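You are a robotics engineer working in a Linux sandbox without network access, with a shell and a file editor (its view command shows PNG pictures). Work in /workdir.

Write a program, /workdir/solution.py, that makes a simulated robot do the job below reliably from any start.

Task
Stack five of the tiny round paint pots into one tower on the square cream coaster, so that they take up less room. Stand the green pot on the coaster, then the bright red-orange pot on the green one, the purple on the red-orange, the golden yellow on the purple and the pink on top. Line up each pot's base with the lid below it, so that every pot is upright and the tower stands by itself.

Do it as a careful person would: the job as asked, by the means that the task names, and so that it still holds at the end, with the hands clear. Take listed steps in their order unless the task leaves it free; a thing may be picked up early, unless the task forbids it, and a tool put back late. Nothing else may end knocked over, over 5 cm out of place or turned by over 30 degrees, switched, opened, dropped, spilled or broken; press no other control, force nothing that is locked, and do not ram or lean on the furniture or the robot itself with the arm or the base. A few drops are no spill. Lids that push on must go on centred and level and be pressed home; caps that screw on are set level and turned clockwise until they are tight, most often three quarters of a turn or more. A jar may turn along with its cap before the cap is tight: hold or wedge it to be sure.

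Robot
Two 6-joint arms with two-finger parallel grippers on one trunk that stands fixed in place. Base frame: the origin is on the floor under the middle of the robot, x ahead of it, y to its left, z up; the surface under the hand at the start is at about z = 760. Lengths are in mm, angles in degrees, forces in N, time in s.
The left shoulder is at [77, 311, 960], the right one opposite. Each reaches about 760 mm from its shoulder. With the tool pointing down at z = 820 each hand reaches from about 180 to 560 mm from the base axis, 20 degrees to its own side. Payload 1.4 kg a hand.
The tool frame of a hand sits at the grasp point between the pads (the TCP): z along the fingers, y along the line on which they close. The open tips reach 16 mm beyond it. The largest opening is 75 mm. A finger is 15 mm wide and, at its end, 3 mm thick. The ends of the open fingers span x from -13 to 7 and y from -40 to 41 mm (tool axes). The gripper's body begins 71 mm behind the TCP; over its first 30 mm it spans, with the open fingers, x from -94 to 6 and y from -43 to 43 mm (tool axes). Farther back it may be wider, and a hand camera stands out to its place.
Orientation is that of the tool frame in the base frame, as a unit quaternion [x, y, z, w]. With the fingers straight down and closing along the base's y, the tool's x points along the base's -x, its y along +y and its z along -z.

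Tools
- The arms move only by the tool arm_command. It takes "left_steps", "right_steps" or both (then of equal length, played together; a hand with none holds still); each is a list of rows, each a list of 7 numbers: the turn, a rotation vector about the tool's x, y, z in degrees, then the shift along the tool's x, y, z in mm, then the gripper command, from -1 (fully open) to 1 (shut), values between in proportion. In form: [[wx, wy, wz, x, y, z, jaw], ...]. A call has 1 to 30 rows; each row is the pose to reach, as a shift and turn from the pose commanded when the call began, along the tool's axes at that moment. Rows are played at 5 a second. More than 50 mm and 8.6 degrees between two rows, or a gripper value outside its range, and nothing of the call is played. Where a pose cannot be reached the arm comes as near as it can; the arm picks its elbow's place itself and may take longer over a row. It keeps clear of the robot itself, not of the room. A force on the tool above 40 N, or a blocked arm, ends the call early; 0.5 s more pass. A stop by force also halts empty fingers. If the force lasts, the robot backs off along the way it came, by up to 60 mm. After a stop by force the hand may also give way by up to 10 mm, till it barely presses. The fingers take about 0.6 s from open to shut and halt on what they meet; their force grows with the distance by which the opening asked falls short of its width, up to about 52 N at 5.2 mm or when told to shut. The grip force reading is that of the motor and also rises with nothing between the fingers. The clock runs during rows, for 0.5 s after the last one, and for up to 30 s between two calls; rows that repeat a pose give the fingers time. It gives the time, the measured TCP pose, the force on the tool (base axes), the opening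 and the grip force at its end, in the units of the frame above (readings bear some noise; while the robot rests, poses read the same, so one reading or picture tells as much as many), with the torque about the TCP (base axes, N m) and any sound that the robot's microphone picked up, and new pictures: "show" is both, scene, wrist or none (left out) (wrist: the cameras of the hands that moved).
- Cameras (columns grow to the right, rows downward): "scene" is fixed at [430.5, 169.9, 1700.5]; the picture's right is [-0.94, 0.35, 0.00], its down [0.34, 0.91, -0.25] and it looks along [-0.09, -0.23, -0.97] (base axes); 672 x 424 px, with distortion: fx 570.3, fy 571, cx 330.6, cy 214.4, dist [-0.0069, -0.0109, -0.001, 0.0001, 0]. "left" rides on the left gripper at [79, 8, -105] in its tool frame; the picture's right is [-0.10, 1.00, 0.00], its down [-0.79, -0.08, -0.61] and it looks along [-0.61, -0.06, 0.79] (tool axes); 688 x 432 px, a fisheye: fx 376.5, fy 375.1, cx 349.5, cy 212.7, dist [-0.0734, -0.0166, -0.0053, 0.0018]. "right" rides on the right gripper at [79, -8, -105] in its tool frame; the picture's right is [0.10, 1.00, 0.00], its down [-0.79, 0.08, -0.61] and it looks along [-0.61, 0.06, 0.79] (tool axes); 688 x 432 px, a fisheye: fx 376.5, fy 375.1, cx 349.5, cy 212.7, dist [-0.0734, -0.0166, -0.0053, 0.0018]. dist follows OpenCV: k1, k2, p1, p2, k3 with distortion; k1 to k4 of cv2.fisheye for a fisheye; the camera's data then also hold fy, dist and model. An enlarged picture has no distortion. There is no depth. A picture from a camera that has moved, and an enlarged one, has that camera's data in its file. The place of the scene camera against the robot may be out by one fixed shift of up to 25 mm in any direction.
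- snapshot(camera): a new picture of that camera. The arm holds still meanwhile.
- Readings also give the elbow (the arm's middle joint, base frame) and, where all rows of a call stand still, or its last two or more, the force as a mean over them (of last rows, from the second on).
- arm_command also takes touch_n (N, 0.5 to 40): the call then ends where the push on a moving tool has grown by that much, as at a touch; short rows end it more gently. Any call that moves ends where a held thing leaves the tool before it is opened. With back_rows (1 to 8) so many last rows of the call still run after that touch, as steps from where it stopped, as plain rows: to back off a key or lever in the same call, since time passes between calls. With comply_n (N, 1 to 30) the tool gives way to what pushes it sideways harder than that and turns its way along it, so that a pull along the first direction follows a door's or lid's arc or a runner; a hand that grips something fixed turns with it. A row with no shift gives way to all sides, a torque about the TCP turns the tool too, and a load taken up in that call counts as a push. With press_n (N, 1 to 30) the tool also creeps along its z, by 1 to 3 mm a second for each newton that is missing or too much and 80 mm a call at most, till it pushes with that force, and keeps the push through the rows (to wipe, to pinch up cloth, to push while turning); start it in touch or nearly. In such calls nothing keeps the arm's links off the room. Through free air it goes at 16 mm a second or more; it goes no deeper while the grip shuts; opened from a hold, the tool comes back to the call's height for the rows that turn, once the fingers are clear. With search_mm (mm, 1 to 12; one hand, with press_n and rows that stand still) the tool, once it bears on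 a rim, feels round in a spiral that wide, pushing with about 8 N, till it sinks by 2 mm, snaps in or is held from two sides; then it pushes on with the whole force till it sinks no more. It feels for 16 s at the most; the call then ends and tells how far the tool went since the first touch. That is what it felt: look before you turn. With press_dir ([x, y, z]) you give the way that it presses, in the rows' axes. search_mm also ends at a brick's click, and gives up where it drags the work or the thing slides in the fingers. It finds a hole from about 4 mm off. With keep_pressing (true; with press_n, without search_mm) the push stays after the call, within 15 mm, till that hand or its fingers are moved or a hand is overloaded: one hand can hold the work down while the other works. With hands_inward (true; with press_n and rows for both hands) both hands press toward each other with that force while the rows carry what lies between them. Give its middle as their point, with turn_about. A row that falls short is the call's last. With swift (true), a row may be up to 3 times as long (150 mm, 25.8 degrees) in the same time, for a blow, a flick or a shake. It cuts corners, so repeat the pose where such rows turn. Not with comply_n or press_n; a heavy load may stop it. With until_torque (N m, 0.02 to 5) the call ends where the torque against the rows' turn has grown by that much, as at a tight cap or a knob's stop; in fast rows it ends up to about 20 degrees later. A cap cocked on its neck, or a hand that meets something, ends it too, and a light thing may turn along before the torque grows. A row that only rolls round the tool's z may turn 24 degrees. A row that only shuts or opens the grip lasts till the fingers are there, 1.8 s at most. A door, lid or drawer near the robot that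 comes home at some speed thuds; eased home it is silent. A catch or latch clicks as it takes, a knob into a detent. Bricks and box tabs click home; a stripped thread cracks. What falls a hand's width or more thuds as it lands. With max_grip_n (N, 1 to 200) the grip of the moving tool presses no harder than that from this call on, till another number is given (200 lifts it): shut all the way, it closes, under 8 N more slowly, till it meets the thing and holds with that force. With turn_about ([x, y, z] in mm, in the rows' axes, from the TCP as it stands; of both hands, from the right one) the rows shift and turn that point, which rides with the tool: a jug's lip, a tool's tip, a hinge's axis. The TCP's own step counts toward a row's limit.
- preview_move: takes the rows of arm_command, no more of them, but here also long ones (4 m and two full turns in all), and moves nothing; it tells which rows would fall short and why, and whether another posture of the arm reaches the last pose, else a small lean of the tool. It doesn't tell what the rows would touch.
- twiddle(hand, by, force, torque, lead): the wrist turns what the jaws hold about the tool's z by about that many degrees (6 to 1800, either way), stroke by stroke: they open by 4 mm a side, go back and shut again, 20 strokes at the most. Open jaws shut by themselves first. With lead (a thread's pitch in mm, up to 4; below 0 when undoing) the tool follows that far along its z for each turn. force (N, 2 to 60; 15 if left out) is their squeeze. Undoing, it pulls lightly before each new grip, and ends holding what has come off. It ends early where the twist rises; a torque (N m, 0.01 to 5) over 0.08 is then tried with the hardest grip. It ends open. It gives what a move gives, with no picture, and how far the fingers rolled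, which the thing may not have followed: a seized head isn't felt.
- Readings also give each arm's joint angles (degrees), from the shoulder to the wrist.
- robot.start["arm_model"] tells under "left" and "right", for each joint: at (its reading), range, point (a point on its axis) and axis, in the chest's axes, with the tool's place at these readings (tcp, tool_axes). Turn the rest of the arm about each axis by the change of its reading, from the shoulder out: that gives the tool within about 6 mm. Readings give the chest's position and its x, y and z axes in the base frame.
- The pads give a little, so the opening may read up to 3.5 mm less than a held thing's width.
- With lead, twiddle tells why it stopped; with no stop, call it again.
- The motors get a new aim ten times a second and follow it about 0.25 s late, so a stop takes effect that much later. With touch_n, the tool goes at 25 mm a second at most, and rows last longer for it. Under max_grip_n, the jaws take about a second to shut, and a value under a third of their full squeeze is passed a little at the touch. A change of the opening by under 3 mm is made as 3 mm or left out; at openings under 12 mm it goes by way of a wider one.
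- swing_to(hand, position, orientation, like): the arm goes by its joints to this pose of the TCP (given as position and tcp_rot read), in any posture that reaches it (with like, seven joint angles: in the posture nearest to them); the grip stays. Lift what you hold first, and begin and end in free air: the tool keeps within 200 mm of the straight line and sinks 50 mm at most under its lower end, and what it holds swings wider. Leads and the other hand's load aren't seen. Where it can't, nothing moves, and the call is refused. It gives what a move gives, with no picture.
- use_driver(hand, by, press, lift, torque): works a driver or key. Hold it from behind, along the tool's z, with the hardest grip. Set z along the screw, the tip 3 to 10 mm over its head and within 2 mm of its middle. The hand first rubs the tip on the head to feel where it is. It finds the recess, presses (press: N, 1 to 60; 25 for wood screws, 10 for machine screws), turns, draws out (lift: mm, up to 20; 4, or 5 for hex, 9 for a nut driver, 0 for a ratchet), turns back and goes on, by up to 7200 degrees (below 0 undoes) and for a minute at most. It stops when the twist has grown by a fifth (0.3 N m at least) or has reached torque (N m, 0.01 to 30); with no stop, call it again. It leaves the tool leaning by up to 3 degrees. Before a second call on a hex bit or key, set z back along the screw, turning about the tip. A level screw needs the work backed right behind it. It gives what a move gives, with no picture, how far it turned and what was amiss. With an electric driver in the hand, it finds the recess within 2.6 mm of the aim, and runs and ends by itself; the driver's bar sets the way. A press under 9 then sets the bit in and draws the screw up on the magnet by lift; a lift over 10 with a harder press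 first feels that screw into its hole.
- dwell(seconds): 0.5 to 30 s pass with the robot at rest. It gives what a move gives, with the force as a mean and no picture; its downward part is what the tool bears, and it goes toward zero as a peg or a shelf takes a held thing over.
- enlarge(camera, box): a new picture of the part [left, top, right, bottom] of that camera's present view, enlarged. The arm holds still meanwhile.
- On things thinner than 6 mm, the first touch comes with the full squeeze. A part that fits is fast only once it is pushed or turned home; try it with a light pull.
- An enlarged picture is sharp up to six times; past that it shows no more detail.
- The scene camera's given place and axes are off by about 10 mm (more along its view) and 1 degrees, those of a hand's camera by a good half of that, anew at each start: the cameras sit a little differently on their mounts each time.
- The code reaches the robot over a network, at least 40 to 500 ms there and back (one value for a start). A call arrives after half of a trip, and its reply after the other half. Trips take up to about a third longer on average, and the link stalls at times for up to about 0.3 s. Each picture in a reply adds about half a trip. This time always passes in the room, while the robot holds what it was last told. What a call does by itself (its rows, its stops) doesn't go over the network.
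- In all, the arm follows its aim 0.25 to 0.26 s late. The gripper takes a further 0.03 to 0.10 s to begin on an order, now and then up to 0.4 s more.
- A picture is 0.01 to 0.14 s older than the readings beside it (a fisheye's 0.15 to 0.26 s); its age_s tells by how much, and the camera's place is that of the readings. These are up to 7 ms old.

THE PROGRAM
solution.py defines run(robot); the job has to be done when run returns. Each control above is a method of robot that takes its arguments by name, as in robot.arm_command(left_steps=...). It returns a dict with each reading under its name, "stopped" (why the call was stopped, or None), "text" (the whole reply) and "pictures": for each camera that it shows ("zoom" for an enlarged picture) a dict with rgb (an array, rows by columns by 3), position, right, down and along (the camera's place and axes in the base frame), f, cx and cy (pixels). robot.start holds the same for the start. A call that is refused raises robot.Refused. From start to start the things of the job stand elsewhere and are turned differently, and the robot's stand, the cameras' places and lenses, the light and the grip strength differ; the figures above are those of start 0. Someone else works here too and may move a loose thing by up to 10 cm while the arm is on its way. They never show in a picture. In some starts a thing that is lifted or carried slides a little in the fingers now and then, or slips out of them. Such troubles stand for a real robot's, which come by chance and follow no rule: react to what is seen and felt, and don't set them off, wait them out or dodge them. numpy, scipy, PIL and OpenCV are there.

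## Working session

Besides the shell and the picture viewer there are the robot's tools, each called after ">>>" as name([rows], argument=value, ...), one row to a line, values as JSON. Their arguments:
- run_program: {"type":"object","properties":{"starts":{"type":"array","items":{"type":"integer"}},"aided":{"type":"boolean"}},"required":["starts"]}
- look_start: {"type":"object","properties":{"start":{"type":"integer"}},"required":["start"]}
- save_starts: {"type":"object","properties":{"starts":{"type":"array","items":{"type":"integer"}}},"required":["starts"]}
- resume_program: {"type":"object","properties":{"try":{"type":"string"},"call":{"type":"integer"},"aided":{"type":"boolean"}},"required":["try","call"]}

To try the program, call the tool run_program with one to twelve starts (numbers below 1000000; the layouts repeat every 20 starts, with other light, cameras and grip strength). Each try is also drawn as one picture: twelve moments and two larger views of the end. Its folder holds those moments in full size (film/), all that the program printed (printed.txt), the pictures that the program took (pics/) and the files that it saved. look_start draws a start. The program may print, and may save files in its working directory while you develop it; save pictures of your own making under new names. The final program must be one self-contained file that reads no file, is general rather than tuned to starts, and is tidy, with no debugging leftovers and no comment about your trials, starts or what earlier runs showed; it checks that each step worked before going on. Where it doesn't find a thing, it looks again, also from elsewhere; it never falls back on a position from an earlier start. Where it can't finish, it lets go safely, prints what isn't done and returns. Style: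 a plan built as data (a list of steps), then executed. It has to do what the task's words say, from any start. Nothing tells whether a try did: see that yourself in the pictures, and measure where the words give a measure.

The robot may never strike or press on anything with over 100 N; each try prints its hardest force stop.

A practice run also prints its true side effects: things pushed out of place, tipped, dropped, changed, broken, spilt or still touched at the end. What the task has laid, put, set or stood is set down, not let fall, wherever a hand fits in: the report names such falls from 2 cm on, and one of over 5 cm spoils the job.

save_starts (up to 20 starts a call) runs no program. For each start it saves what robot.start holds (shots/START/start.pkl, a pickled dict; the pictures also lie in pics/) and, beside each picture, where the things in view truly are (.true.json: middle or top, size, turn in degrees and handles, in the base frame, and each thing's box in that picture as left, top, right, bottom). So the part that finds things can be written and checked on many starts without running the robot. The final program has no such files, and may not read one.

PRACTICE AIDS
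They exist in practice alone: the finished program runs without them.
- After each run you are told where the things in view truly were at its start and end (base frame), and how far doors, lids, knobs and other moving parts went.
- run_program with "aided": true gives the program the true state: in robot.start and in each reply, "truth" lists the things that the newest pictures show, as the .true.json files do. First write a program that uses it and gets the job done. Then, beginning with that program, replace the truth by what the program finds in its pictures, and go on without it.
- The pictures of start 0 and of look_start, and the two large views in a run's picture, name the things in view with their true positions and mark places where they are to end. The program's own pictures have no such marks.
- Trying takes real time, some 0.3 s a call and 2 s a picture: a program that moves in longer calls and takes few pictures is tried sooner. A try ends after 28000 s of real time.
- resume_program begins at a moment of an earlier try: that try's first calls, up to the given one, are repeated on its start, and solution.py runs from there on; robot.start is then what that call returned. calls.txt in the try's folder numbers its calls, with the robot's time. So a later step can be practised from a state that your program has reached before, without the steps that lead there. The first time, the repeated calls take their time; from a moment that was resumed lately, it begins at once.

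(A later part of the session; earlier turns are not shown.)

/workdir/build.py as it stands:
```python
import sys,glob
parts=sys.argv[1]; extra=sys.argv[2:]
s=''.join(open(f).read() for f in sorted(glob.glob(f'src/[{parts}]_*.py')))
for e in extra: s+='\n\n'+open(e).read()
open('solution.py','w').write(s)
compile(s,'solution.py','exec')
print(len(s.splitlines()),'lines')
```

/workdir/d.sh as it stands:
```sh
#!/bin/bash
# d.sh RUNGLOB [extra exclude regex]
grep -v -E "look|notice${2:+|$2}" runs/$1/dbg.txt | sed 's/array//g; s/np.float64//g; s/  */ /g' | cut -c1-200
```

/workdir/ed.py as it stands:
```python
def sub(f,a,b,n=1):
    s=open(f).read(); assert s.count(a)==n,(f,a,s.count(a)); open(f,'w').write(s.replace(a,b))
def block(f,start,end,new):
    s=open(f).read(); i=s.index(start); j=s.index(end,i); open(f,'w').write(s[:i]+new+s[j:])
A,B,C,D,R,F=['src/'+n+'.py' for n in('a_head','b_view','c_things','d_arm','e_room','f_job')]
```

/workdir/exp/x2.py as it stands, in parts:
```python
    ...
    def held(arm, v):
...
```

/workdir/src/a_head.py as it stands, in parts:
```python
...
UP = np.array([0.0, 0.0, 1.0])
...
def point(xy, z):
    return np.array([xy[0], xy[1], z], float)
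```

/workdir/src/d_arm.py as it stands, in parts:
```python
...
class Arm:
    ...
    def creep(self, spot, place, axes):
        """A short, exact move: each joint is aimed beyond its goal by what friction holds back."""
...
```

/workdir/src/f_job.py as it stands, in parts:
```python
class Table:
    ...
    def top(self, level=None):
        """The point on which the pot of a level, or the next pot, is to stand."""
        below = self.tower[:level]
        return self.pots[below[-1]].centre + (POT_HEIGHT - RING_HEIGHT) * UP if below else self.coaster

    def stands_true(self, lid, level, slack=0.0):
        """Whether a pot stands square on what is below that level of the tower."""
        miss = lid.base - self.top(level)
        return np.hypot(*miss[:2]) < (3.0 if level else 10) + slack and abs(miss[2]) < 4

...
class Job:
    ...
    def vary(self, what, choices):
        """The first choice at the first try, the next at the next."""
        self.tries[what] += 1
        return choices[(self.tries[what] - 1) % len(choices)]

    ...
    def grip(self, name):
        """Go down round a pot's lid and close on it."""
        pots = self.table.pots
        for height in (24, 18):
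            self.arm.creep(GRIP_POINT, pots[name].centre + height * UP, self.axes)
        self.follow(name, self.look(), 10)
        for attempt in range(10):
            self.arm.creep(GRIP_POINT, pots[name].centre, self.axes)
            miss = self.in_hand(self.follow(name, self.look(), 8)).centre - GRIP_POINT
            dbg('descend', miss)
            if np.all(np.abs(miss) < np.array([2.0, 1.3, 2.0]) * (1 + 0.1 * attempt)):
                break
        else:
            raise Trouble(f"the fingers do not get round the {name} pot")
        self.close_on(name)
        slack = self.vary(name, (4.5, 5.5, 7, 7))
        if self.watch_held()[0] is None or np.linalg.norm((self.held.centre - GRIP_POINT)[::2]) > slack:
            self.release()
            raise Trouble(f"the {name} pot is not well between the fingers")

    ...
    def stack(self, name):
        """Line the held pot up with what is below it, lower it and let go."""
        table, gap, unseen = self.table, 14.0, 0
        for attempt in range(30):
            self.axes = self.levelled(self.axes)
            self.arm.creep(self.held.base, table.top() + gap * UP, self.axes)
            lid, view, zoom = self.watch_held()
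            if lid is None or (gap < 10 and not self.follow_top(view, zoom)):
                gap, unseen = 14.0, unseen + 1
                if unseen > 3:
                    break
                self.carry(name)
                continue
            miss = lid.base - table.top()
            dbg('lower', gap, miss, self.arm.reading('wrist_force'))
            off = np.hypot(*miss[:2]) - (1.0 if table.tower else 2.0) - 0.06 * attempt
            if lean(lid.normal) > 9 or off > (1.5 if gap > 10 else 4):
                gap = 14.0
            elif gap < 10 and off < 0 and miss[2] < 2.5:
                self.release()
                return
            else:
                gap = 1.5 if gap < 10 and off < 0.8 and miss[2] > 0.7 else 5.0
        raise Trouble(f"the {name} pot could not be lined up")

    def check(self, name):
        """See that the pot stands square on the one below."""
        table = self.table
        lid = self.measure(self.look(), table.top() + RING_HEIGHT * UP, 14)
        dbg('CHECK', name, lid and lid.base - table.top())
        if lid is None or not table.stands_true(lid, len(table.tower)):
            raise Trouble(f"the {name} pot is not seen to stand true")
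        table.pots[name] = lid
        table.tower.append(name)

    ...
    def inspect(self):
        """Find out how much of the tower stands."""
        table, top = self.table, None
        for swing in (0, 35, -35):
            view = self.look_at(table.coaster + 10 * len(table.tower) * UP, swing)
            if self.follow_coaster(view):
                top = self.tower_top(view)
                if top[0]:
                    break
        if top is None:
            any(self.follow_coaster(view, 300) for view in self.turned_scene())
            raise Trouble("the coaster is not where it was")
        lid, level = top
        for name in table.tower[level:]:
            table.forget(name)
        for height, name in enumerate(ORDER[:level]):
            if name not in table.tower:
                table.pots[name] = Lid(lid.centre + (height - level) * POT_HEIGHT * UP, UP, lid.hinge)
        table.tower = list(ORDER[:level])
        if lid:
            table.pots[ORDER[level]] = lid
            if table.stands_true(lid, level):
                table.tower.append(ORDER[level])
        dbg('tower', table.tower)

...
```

>>> run_program(starts=[60,62,65,68], aided=true)

```text
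start 60: the program ran to its end; ended at 691 s after 498 calls; force stops 0; side effects: paint green tipped; picture: runs/023_start60/film.png
truly, at the start (base frame, mm): green paint pot middle [396.0, 99.0, 769.0], turned 135.0 degrees; square clay coaster middle [467.0, -79.0, 764.0], turned -83.0 degrees; orange paint pot middle [587.0, -64.0, 769.0], turned 135.0 degrees; purple paint pot middle [481.0, 85.0, 769.0], turned 135.0 degrees; yellow paint pot middle [368.0, 14.0, 769.0], turned 135.0 degrees; pink paint pot middle [530.0, -120.0, 769.0], turned 135.0 degrees; green paint pot lid middle [396.0, 99.0, 779.0], turned to -0.0 degrees (shut 0.0, open 150.0); yellow paint pot lid middle [368.0, 14.0, 779.0], turned to -0.0 degrees (shut 0.0, open 150.0); tea light carton lid middle [382.0, -329.0, 829.0], turned to -0.0 degrees (shut 0.0, open 170.0); purple paint pot lid middle [481.0, 84.0, 779.0], turned to -0.0 degrees (shut 0.0, open 150.0); lid middle [442.0, -360.0, 868.0], turned 135.0 degrees; tea light carton middle [381.0, -327.0, 794.0], turned 125.0 degrees; oil bottle middle [442.0, -360.0, 816.0], turned 135.0 degrees; pink paint pot lid middle [531.0, -121.0, 779.0], turned to -0.0 degrees (shut 0.0, open 150.0); toffee bag middle [525.0, -320.0, 785.0], turned 120.0 degrees; orange paint pot lid middle [587.0, -64.0, 779.0], turned to -0.0 degrees (shut 0.0, open 150.0)
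truly, at the end (base frame, mm): green paint pot middle [452.0, 192.0, 771.0], turned -38.0 degrees; square clay coaster middle [467.0, -79.0, 764.0], turned -83.0 degrees; orange paint pot middle [587.0, -64.0, 769.0], turned 135.0 degrees; purple paint pot middle [481.0, 85.0, 769.0], turned 135.0 degrees; yellow paint pot middle [368.0, 14.0, 769.0], turned 135.0 degrees; pink paint pot middle [530.0, -120.0, 769.0], turned 135.0 degrees; damp clay cup middle [241.0, -600.0, 789.0], turned 135.0 degrees; ware board middle [226.0, -608.0, 764.0], turned 135.0 degrees; damp clay bowl middle [274.0, -674.0, 785.0], turned 135.0 degrees; lid middle [442.0, -360.0, 868.0], turned 135.0 degrees; tea light carton lid middle [382.0, -329.0, 829.0], turned to -0.0 degrees (shut 0.0, open 170.0); wooden potter's rib middle [70.0, -608.0, 762.0], turned 155.0 degrees; wire loop tool middle [163.0, -697.0, 765.0], turned 139.0 degrees; rubber stamp middle [85.0, -714.0, 799.0], turned 149.0 degrees; tea light carton middle [381.0, -327.0, 794.0], turned 125.0 degrees; oil bottle middle [442.0, -360.0, 816.0], turned 135.0 degrees
truly, parts that move: green paint pot lid turns from 0 (shut) to 150 (open) degrees: -0 at the start, -0 to -0 on the way, 0 at the end; yellow paint pot lid turns from 0 (shut) to 150 (open) degrees: -0 at the start, -0 to -0 on the way, -0 at the end; tea light carton lid turns from 0 (shut) to 170 (open) degrees: -0 at the start, -0 to -0 on the way, -0 at the end; purple paint pot lid turns from 0 (shut) to 150 (open) degrees: -0 at the start, -0 to -0 on the way, -0 at the end; pink paint pot lid turns from 0 (shut) to 150 (open) degrees: -0 at the start, -0 to -0 on the way, -0 at the end; orange paint pot lid turns from 0 (shut) to 150 (open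) degrees: -0 at the start, -0 to -0 on the way, -0 at the end; brown paint pot lid turns from 0 (shut) to 150 (open) degrees: -0 at the start, -0 to -0 on the way, -0 at the end
Setback at 'approach': the green pot is not where it was.
Setback at 'carry': the green pot is not between the fingers.
Setback at 'find': the green pot is not to be seen.
Setback at 'find': the green pot is not to be seen.
Setback at 'find': the green pot is not to be seen.
Setback at 'find': the green pot is not to be seen.
Setback at 'find': the green pot is not to be seen.
Setback at 'find': the green pot is not to be seen.
Not done: still to be stacked: green, red-orange, purple, yellow, pink.

start 62: the program ran to its end; ended at 749 s after 521 calls; force stops 0; side effects: none; picture: runs/023_start62/film.png
truly, at the start (base frame, mm): green paint pot middle [396.0, 99.0, 769.0], turned 135.0 degrees; square clay coaster middle [543.0, -4.0, 764.0], turned 50.0 degrees; orange paint pot middle [587.0, -64.0, 769.0], turned 135.0 degrees; purple paint pot middle [481.0, 85.0, 769.0], turned 135.0 degrees; yellow paint pot middle [368.0, 14.0, 769.0], turned 135.0 degrees; pink paint pot middle [530.0, -120.0, 769.0], turned 135.0 degrees; yellow paint pot lid middle [368.0, 14.0, 779.0], turned to -0.0 degrees (shut 0.0, open 150.0); pink paint pot lid middle [531.0, -121.0, 779.0], turned to -0.0 degrees (shut 0.0, open 150.0); tea light carton lid middle [382.0, -329.0, 829.0], turned to -0.0 degrees (shut 0.0, open 170.0); tea light carton middle [381.0, -327.0, 794.0], turned 125.0 degrees; lid middle [442.0, -360.0, 868.0], turned 135.0 degrees; green paint pot lid middle [396.0, 99.0, 779.0], turned to -0.0 degrees (shut 0.0, open 150.0); oil bottle middle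 [442.0, -360.0, 816.0], turned 135.0 degrees; orange paint pot lid middle [587.0, -64.0, 779.0], turned to -0.0 degrees (shut 0.0, open 150.0); toffee bag middle [525.0, -320.0, 785.0], turned 120.0 degrees; purple paint pot lid middle [481.0, 84.0, 779.0], turned to -0.0 degrees (shut 0.0, open 150.0)
truly, at the end (base frame, mm): green paint pot middle [541.0, -3.0, 777.0], turned 147.0 degrees; square clay coaster middle [543.0, -4.0, 764.0], turned 50.0 degrees; orange paint pot middle [542.0, -4.0, 797.0], turned -95.0 degrees; purple paint pot middle [541.0, -5.0, 817.0], turned 117.0 degrees; yellow paint pot middle [541.0, -6.0, 837.0], turned -103.0 degrees; pink paint pot middle [541.0, -5.0, 857.0], turned 117.0 degrees; damp clay cup middle [241.0, -600.0, 789.0], turned 135.0 degrees; ware board middle [226.0, -608.0, 764.0], turned 135.0 degrees; damp clay bowl middle [274.0, -674.0, 785.0], turned 135.0 degrees; wooden potter's rib middle [70.0, -608.0, 762.0], turned 155.0 degrees; wire loop tool middle [163.0, -697.0, 765.0], turned 139.0 degrees; lid middle [442.0, -360.0, 868.0], turned 135.0 degrees; tea light carton lid middle [382.0, -329.0, 829.0], turned to -0.0 degrees (shut 0.0, open 170.0); rubber stamp middle [85.0, -714.0, 799.0], turned 149.0 degrees; brown paint pot lid middle [435.0, -647.0, 779.0], turned to -0.0 degrees (shut 0.0, open 150.0); tea light carton middle [381.0, -327.0, 794.0], turned 125.0 degrees
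truly, parts that move: yellow paint pot lid turns from 0 (shut) to 150 (open) degrees: -0 at the start, -0 to -0 on the way, -0 at the end; pink paint pot lid turns from 0 (shut) to 150 (open) degrees: -0 at the start, -0 to -0 on the way, -0 at the end; tea light carton lid turns from 0 (shut) to 170 (open) degrees: -0 at the start, -0 to -0 on the way, -0 at the end; green paint pot lid turns from 0 (shut) to 150 (open) degrees: -0 at the start, -0 to -0 on the way, -0 at the end; orange paint pot lid turns from 0 (shut) to 150 (open) degrees: -0 at the start, -0 to -0 on the way, -0 at the end; purple paint pot lid turns from 0 (shut) to 150 (open) degrees: -0 at the start, -0 to -0 on the way, -0 at the end; brown paint pot lid turns from 0 (shut) to 150 (open) degrees: -0 at the start, -0 to -0 on the way, -0 at the end; dial turns from 0 (shut) to 355 (open) degrees: 0 at the start, 0 to 0 on the way, 0 at the end
Setback at 'carry': the green pot is not between the fingers.
Setback at 'approach': the green pot is not where it was.
Setback at 'check': the red-orange pot is not seen to stand true.
Setback at 'carry': the purple pot is not between the fingers.
Setback at 'carry': the pink pot is not between the fingers.
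The five pots stand in one tower.

start 65: the program ran to its end; ended at 606 s after 433 calls; force stops 0; side effects: none; picture: runs/023_start65/film.png
truly, at the start (base frame, mm): green paint pot middle [361.0, 64.0, 769.0], turned 135.0 degrees; square clay coaster middle [351.0, -114.0, 764.0], turned 29.0 degrees; orange paint pot middle [552.0, -99.0, 769.0], turned 135.0 degrees; purple paint pot middle [445.0, 49.0, 769.0], turned 135.0 degrees; yellow paint pot middle [332.0, -21.0, 769.0], turned 135.0 degrees; pink paint pot middle [495.0, -156.0, 769.0], turned 135.0 degrees; green paint pot lid middle [361.0, 63.0, 779.0], turned to -0.0 degrees (shut 0.0, open 150.0); yellow paint pot lid middle [333.0, -22.0, 779.0], turned to -0.0 degrees (shut 0.0, open 150.0); purple paint pot lid middle [446.0, 49.0, 779.0], turned to -0.0 degrees (shut 0.0, open 150.0); tea light carton lid middle [347.0, -364.0, 829.0], turned to -0.0 degrees (shut 0.0, open 170.0); lid middle [406.0, -395.0, 868.0], turned 135.0 degrees; tea light carton middle [346.0, -362.0, 794.0], turned 125.0 degrees; pink paint pot lid middle [495.0, -156.0, 779.0], turned to -0.0 degrees (shut 0.0, open 150.0); oil bottle middle [406.0, -395.0, 816.0], turned 135.0 degrees; orange paint pot lid middle [552.0, -99.0, 779.0], turned to -0.0 degrees (shut 0.0, open 150.0); toffee bag middle [489.0, -355.0, 785.0], turned 120.0 degrees
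truly, at the end (base frame, mm): green paint pot middle [350.0, -112.0, 777.0], turned 155.0 degrees; square clay coaster middle [351.0, -114.0, 764.0], turned 29.0 degrees; orange paint pot middle [351.0, -112.0, 797.0], turned 135.0 degrees; purple paint pot middle [351.0, -111.0, 817.0], turned 180.0 degrees; yellow paint pot middle [351.0, -111.0, 837.0], turned 136.0 degrees; pink paint pot middle [351.0, -111.0, 857.0], turned -179.0 degrees; lid middle [406.0, -395.0, 868.0], turned 135.0 degrees; damp clay cup middle [206.0, -636.0, 789.0], turned 135.0 degrees; tea light carton lid middle [347.0, -364.0, 829.0], turned to -0.0 degrees (shut 0.0, open 170.0); ware board middle [191.0, -643.0, 764.0], turned 135.0 degrees; tea light carton middle [346.0, -362.0, 794.0], turned 125.0 degrees; oil bottle middle [406.0, -395.0, 816.0], turned 135.0 degrees; damp clay bowl middle [238.0, -709.0, 785.0], turned 135.0 degrees; brown paint pot lid middle [400.0, -683.0, 779.0], turned to -0.0 degrees (shut 0.0, open 150.0); wooden potter's rib middle [34.0, -643.0, 762.0], turned 155.0 degrees; craft moss middle [456.0, -464.0, 772.0], turned 135.0 degrees
truly, parts that move: green paint pot lid turns from 0 (shut) to 150 (open) degrees: -0 at the start, -0 to -0 on the way, -0 at the end; yellow paint pot lid turns from 0 (shut) to 150 (open) degrees: -0 at the start, -0 to -0 on the way, -0 at the end; purple paint pot lid turns from 0 (shut) to 150 (open) degrees: -0 at the start, -0 to -0 on the way, -0 at the end; tea light carton lid turns from 0 (shut) to 170 (open) degrees: -0 at the start, -0 to -0 on the way, -0 at the end; pink paint pot lid turns from 0 (shut) to 150 (open) degrees: -0 at the start, -0 to 0.1 on the way, -0 at the end; orange paint pot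 lid turns from 0 (shut) to 150 (open) degrees: -0 at the start, -0 to -0 on the way, -0 at the end; brown paint pot lid turns from 0 (shut) to 150 (open) degrees: -0 at the start, -0 to -0 on the way, -0 at the end
Setback at 'carry': the green pot is not between the fingers.
Setback at 'carry': the purple pot is not between the fingers.
Setback at 'carry': the pink pot is not between the fingers.
The five pots stand in one tower.

start 68: the program ran to its end; ended at 848 s after 469 calls; force stops 0; side effects: none; picture: runs/023_start68/film.png
truly, at the start (base frame, mm): green paint pot middle [431.0, 134.0, 769.0], turned 135.0 degrees; square clay coaster middle [430.0, -42.0, 764.0], turned 15.0 degrees; orange paint pot middle [622.0, -28.0, 769.0], turned 135.0 degrees; purple paint pot middle [516.0, 120.0, 769.0], turned 135.0 degrees; yellow paint pot middle [403.0, 49.0, 769.0], turned 135.0 degrees; pink paint pot middle [566.0, -85.0, 769.0], turned 135.0 degrees; yellow paint pot lid middle [403.0, 49.0, 779.0], turned to -0.0 degrees (shut 0.0, open 150.0); green paint pot lid middle [432.0, 134.0, 779.0], turned to -0.0 degrees (shut 0.0, open 150.0); tea light carton lid middle [418.0, -293.0, 829.0], turned to -0.0 degrees (shut 0.0, open 170.0); tea light carton middle [417.0, -292.0, 794.0], turned 125.0 degrees; lid middle [477.0, -325.0, 868.0], turned 135.0 degrees; purple paint pot lid middle [517.0, 120.0, 779.0], turned to -0.0 degrees (shut 0.0, open 150.0); pink paint pot lid middle [566.0, -85.0, 779.0], turned to -0.0 degrees (shut 0.0, open 150.0); oil bottle middle [477.0, -325.0, 816.0], turned 135.0 degrees; toffee bag middle [560.0, -285.0, 785.0], turned 120.0 degrees; orange paint pot lid middle [623.0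, -29.0, 779.0], turned to -0.0 degrees (shut 0.0, open 150.0)
truly, at the end (base frame, mm): green paint pot middle [429.0, -44.0, 777.0], turned 137.0 degrees; square clay coaster middle [430.0, -42.0, 764.0], turned 15.0 degrees; orange paint pot middle [428.0, -42.0, 797.0], turned 136.0 degrees; purple paint pot middle [429.0, -43.0, 817.0], turned 166.0 degrees; yellow paint pot middle [428.0, -43.0, 837.0], turned 135.0 degrees; pink paint pot middle [427.0, -43.0, 857.0], turned -170.0 degrees; damp clay cup middle [276.0, -565.0, 789.0], turned 135.0 degrees; ware board middle [262.0, -573.0, 764.0], turned 135.0 degrees; damp clay bowl middle [309.0, -639.0, 785.0], turned 135.0 degrees; wooden potter's rib middle [105.0, -572.0, 762.0], turned 155.0 degrees; wire loop tool middle [198.0, -662.0, 765.0], turned 139.0 degrees; rubber stamp middle [120.0, -679.0, 799.0], turned 149.0 degrees; dial middle [28.0, -636.0, 808.0], turned to 0.0 degrees (shut 0.0, open 355.0); kitchen timer middle [28.0, -636.0, 777.0], turned -165.0 degrees; brown paint pot lid middle [471.0, -612.0, 779.0], turned to -0.0 degrees (shut 0.0, open 150.0); tea light carton lid middle [418.0, -293.0, 829.0], turned to -0.0 degrees (shut 0.0, open 170.0)
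truly, parts that move: yellow paint pot lid turns from 0 (shut) to 150 (open) degrees: -0 at the start, -0 to -0 on the way, -0 at the end; green paint pot lid turns from 0 (shut) to 150 (open) degrees: -0 at the start, -0 to -0 on the way, -0 at the end; tea light carton lid turns from 0 (shut) to 170 (open) degrees: -0 at the start, -0 to -0 on the way, -0 at the end; purple paint pot lid turns from 0 (shut) to 150 (open) degrees: -0 at the start, -0 to -0 on the way, -0 at the end; pink paint pot lid turns from 0 (shut) to 150 (open) degrees: -0 at the start, -0 to -0 on the way, -0 at the end; orange paint pot lid turns from 0 (shut) to 150 (open) degrees: -0 at the start, -0 to -0 on the way, -0 at the end; brown paint pot lid turns from 0 (shut) to 150 (open) degrees: -0 at the start, -0 to -0 on the way, -0 at the end; dial turns from 0 (shut) to 355 (open) degrees: 0 at the start, 0 to 0 on the way, 0 at the end
Setback at 'carry': the green pot is not between the fingers.
Setback at 'approach': the green pot is not where it was.
Setback at 'carry': the purple pot is not between the fingers.
Setback at 'carry': the pink pot is not between the fingers.
The five pots stand in one tower.
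```

```bash
cd /workdir && grep -E "INSPECT|DROP|\] tower|TROUBLE" runs/023_start6[258]/dbg.txt | cut -c10-140; ./d.sh 023_start62 "setting" | sed -n "/STEP grip \['red/,/STEP find \['red/p" | head -40; ./d.sh 023_start60 "setting" | sed -n "/DROP/,\$p" | head -40
```

```text
start62/dbg.txt:[62] DROP green [398.25 108.55 804.38]
start62/dbg.txt:[65] TROUBLE the green pot is not between the fingers 
start62/dbg.txt:[91] tower []
start62/dbg.txt:[100] TROUBLE the green pot is not where it was 
start62/dbg.txt:[212] TROUBLE the red-orange pot is not seen to stand true 
start62/dbg.txt:[221] tower ['green']
start62/dbg.txt:[276] tower ['green', 'red-orange']
start62/dbg.txt:[276] INSPECT True
start62/dbg.txt:[296] DROP purple [531.83  50.03 861.37]
start62/dbg.txt:[299] TROUBLE the purple pot is not between the fingers 
start62/dbg.txt:[308] tower ['green', 'red-orange']
start62/dbg.txt:[425] tower ['green', 'red-orange', 'purple', 'yellow']
start62/dbg.txt:[425] INSPECT True
start62/dbg.txt:[452] DROP pink [524.76 -73.02 858.53]
start62/dbg.txt:[455] TROUBLE the pink pot is not between the fingers 
start62/dbg.txt:[462] tower ['green', 'red-orange', 'purple', 'yellow']
start65/dbg.txt:[62] DROP green [366.03  65.54 808.02]
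start65/dbg.txt:[65] TROUBLE the green pot is not between the fingers 
start65/dbg.txt:[91] tower []
start65/dbg.txt:[218] tower ['green', 'red-orange']
start65/dbg.txt:[218] INSPECT True
start65/dbg.txt:[237] DROP purple [428.66 -33.42 813.26]
start65/dbg.txt:[240] TROUBLE the purple pot is not between the fingers 
start65/dbg.txt:[249] tower ['green', 'red-orange']
start65/dbg.txt:[343] tower ['green', 'red-orange', 'purple', 'yellow']
start65/dbg.txt:[343] INSPECT True
start65/dbg.txt:[362] DROP pink [ 466.8  -128.97  822.79]
start65/dbg.txt:[365] TROUBLE the pink pot is not between the fingers 
start65/dbg.txt:[372] tower ['green', 'red-orange', 'purple', 'yellow']
start68/dbg.txt:[63] DROP green [435.43 137.53 813.44]
start68/dbg.txt:[66] TROUBLE the green pot is not between the fingers 
start68/dbg.txt:[92] tower []
start68/dbg.txt:[104] TROUBLE the green pot is not where it was 
start68/dbg.txt:[213] tower ['green', 'red-orange']
start68/dbg.txt:[213] INSPECT True
start68/dbg.txt:[233] DROP purple [497.54  38.95 822.07]
start68/dbg.txt:[236] TROUBLE the purple pot is not between the fingers 
start68/dbg.txt:[245] tower ['green', 'red-orange']
start68/dbg.txt:[361] tower ['green', 'red-orange', 'purple', 'yellow']
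start68/dbg.txt:[361] INSPECT True
start68/dbg.txt:[392] DROP pink [542.05 -56.73 814.23]
start68/dbg.txt:[395] TROUBLE the pink pot is not between the fingers 
start68/dbg.txt:[402] tower ['green', 'red-orange', 'purple', 'yellow']
[157] STEP grip ['red-orange']
[162] measure None (([592.16, -54.88, 779.53]), ([-0.11, 0.01, 0.04]), 0.86, 'red-orange')
[166] measure None (([592.1 , -54.87, 779.54]), ([-0.05, 0.01, 0.01]), 0.79, 'red-orange')
[166] descend [-1.48 -0.07 -2.25]
[170] measure None (([592.03, -54.86, 779.52]), ([-0.08, 0. , -0.02]), 0.78, 'red-orange')
[170] descend [-2.58 1.11 -2.98]
[174] measure None (([592.17, -54.89, 779.56]), ([ 0.14, -0.02, 0.04]), 0.83, 'red-orange')
[174] descend [ 4.8 -1.84 5.34]
[178] measure None (([592.22, -54.91, 779.47]), ([ 0.05, -0.02, -0.1 ]), 0.8, 'red-orange')
[178] descend [-0.73 -0.44 -0.73]
[182] held (([-0.43, 0.26, 8.41]), ([-0.47, -0. , -0.88]), 0.4, 0.79) 24.5
[182] STEP carry ['red-orange']
[186] held (([-0.39, 0.27, 8.31]), ([-0.47, 0. , -0.88]), 1.4, 0.76) 24.5
[187] measure None (([547.38, 5.86, 787.55]), ([-0.27, -0.44, -0.12]), 0.75, 'green')
[187] STEP stack ['red-orange']
[191] held (([-0.46, 0.28, 8.4 ]), ([-0.47, 0. , -0.88]), 0.3, 0.76) 24.5
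[191] lower 14.0 [-1.29 -1.09 14.1 ] [-3.8, -1.9, -1.9]
[195] held (([-0.4 , 0.27, 8.31]), ([-0.47, -0. , -0.88]), 0.5, 0.74) 24.5
[195] below (0.54, ([0.01, 0.04, 0. ]))
[195] lower 5.0 [-1.63 -1.02 3.32] [-2.5, -0.9, -1.7]
[199] held (([-0.31, 0.27, 8.18]), ([-0.47, 0. , -0.88]), 0.3, 0.74) 24.5
[199] below (0.56, ([0.01, 0. , 0. ]))
[199] lower 5.0 [-0.81 -0.83 3.26] [-0.8, -0.4, -1.5]
[203] held (([-0.34, 0.26, 8.24]), ([-0.47, -0. , -0.88]), 0.2, 0.72) 24.5
[203] below (0.56, ([0.06, 0.04, 0. ]))
[203] lower 1.5 [0.54 0.54 2.96] [-0.3, 0.4, -1.1]
[207] held (([-0.37, 0.28, 8.25]), ([-0.47, 0. , -0.88]), 0.1, 0.75) 24.5
[207] below (0.56, ([-0.1 , -0.06, 0. ]))
[207] lower 1.5 [-1. -0.27 1.62] [-3.4, -2.7, -0.5]
[209] STEP check ['red-orange']
[212] measure None (([544.74, 3.85, 807.66]), ([-2.62, -2.03, 0.11]), 0.75, 'red-orange')
[212] CHECK red-orange [-2.62 -2.03 0.11]
[212] TROUBLE the red-orange pot is not seen to stand true 
[212] STEP let_go []
[214] STEP inspect []
[217] coaster (0.37820062479964656, ([549.52, 4.48, 768. ])) [548.52 5.48 768. ]
[218] measure pink None
[219] measure yellow None
[220] measure purple None
[221] measure red-orange (([544.88, 4.13, 808.04]), ([-4.63, -0.35, 0.34]), 0.72, 'red-orange')
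[78] DROP green [475.86 150.72 817.3 ]
[81] TROUBLE the green pot is not between the fingers 
[81] STEP let_go []
[83] STEP inspect []
[86] coaster (0.6584120380355437, ([472.51, -73.41, 768. ])) [472.51 -74.41 768. ]
[87] measure pink None
[88] measure yellow None
[89] measure purple None
[90] measure red-orange None
[91] measure green None
[94] coaster (0.6475082532664567, ([471.51, -73.41, 768. ])) [472.51 -73.41 768. ]
[95] measure pink None
[96] measure yellow None
[97] measure purple None
[98] measure red-orange None
[99] measure green None
[102] coaster (0.6572246524535883, ([472.51, -73.41, 768. ])) [471.51 -73.41 768. ]
[103] measure pink None
[104] measure yellow None
[105] measure purple None
[106] measure red-orange None
[107] measure green None
[107] tower []
[107] STEP find ['green']
[152] TROUBLE the green pot is not to be seen 
[152] STEP inspect []
[155] coaster (0.6115889873536459, ([472.51, -73.41, 768. ])) [472.51 -73.41 768. ]
[156] measure pink None
[157] measure yellow None
[158] measure purple None
[159] measure red-orange None
[160] measure green None
[163] coaster (0.5212450091076214, ([473.51, -73.41, 768. ])) [472.51 -73.41 768. ]
[164] measure pink None
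[165] measure yellow None
[166] measure purple None
[167] measure red-orange None
[168] measure green None
[171] coaster (0.6544390204273361, ([472.51, -73.41, 768. ])) [473.51 -73.41 768. ]
[172] measure pink None
```

```bash
cd /workdir && python3 - <<'E'
from ed import *
sub(F,"(3.0 if level else 10) + slack","(2.3 if level else 6) + slack")
sub(F,"""            self.arm.creep(self.held.base, table.top() + gap * UP, self.axes)
""","""            lead = 1.5 * point(self.axes[:, 2], 0)  # leaning fingers leave a pot a little short
            self.arm.creep(self.held.base, table.top() + lead + gap * UP, self.axes)
""")
sub(F,"            miss = lid.base - table.top()\n","            miss = lid.base - table.top() - lead\n")
sub(F,"""        if lid is None or not table.stands_true(lid, len(table.tower)):
""","""        slack = self.vary(("check", name), (0, 0.3, 0.7, 1.2, 1.2, 1.2))
        if lid is None or not table.stands_true(lid, len(table.tower), slack):
""")
sub(F,"""        lid, level = top
        for name in table.tower[level:]:
""","""        lid, level = top
        slack = 2 if level < len(table.tower) else 0  # that pot has passed its check
        for name in table.tower[level:]:
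""")
sub(F,"            if table.stands_true(lid, level):\n","            if table.stands_true(lid, level, slack):\n")
sub(F,"slack = self.vary(name, (4.5, 5.5, 7, 7))",'slack = self.vary(("grip", name), (4.5, 5.5, 7, 7))')
E
python3 build.py a-f devwrap.py
```

```text
1381 lines
```

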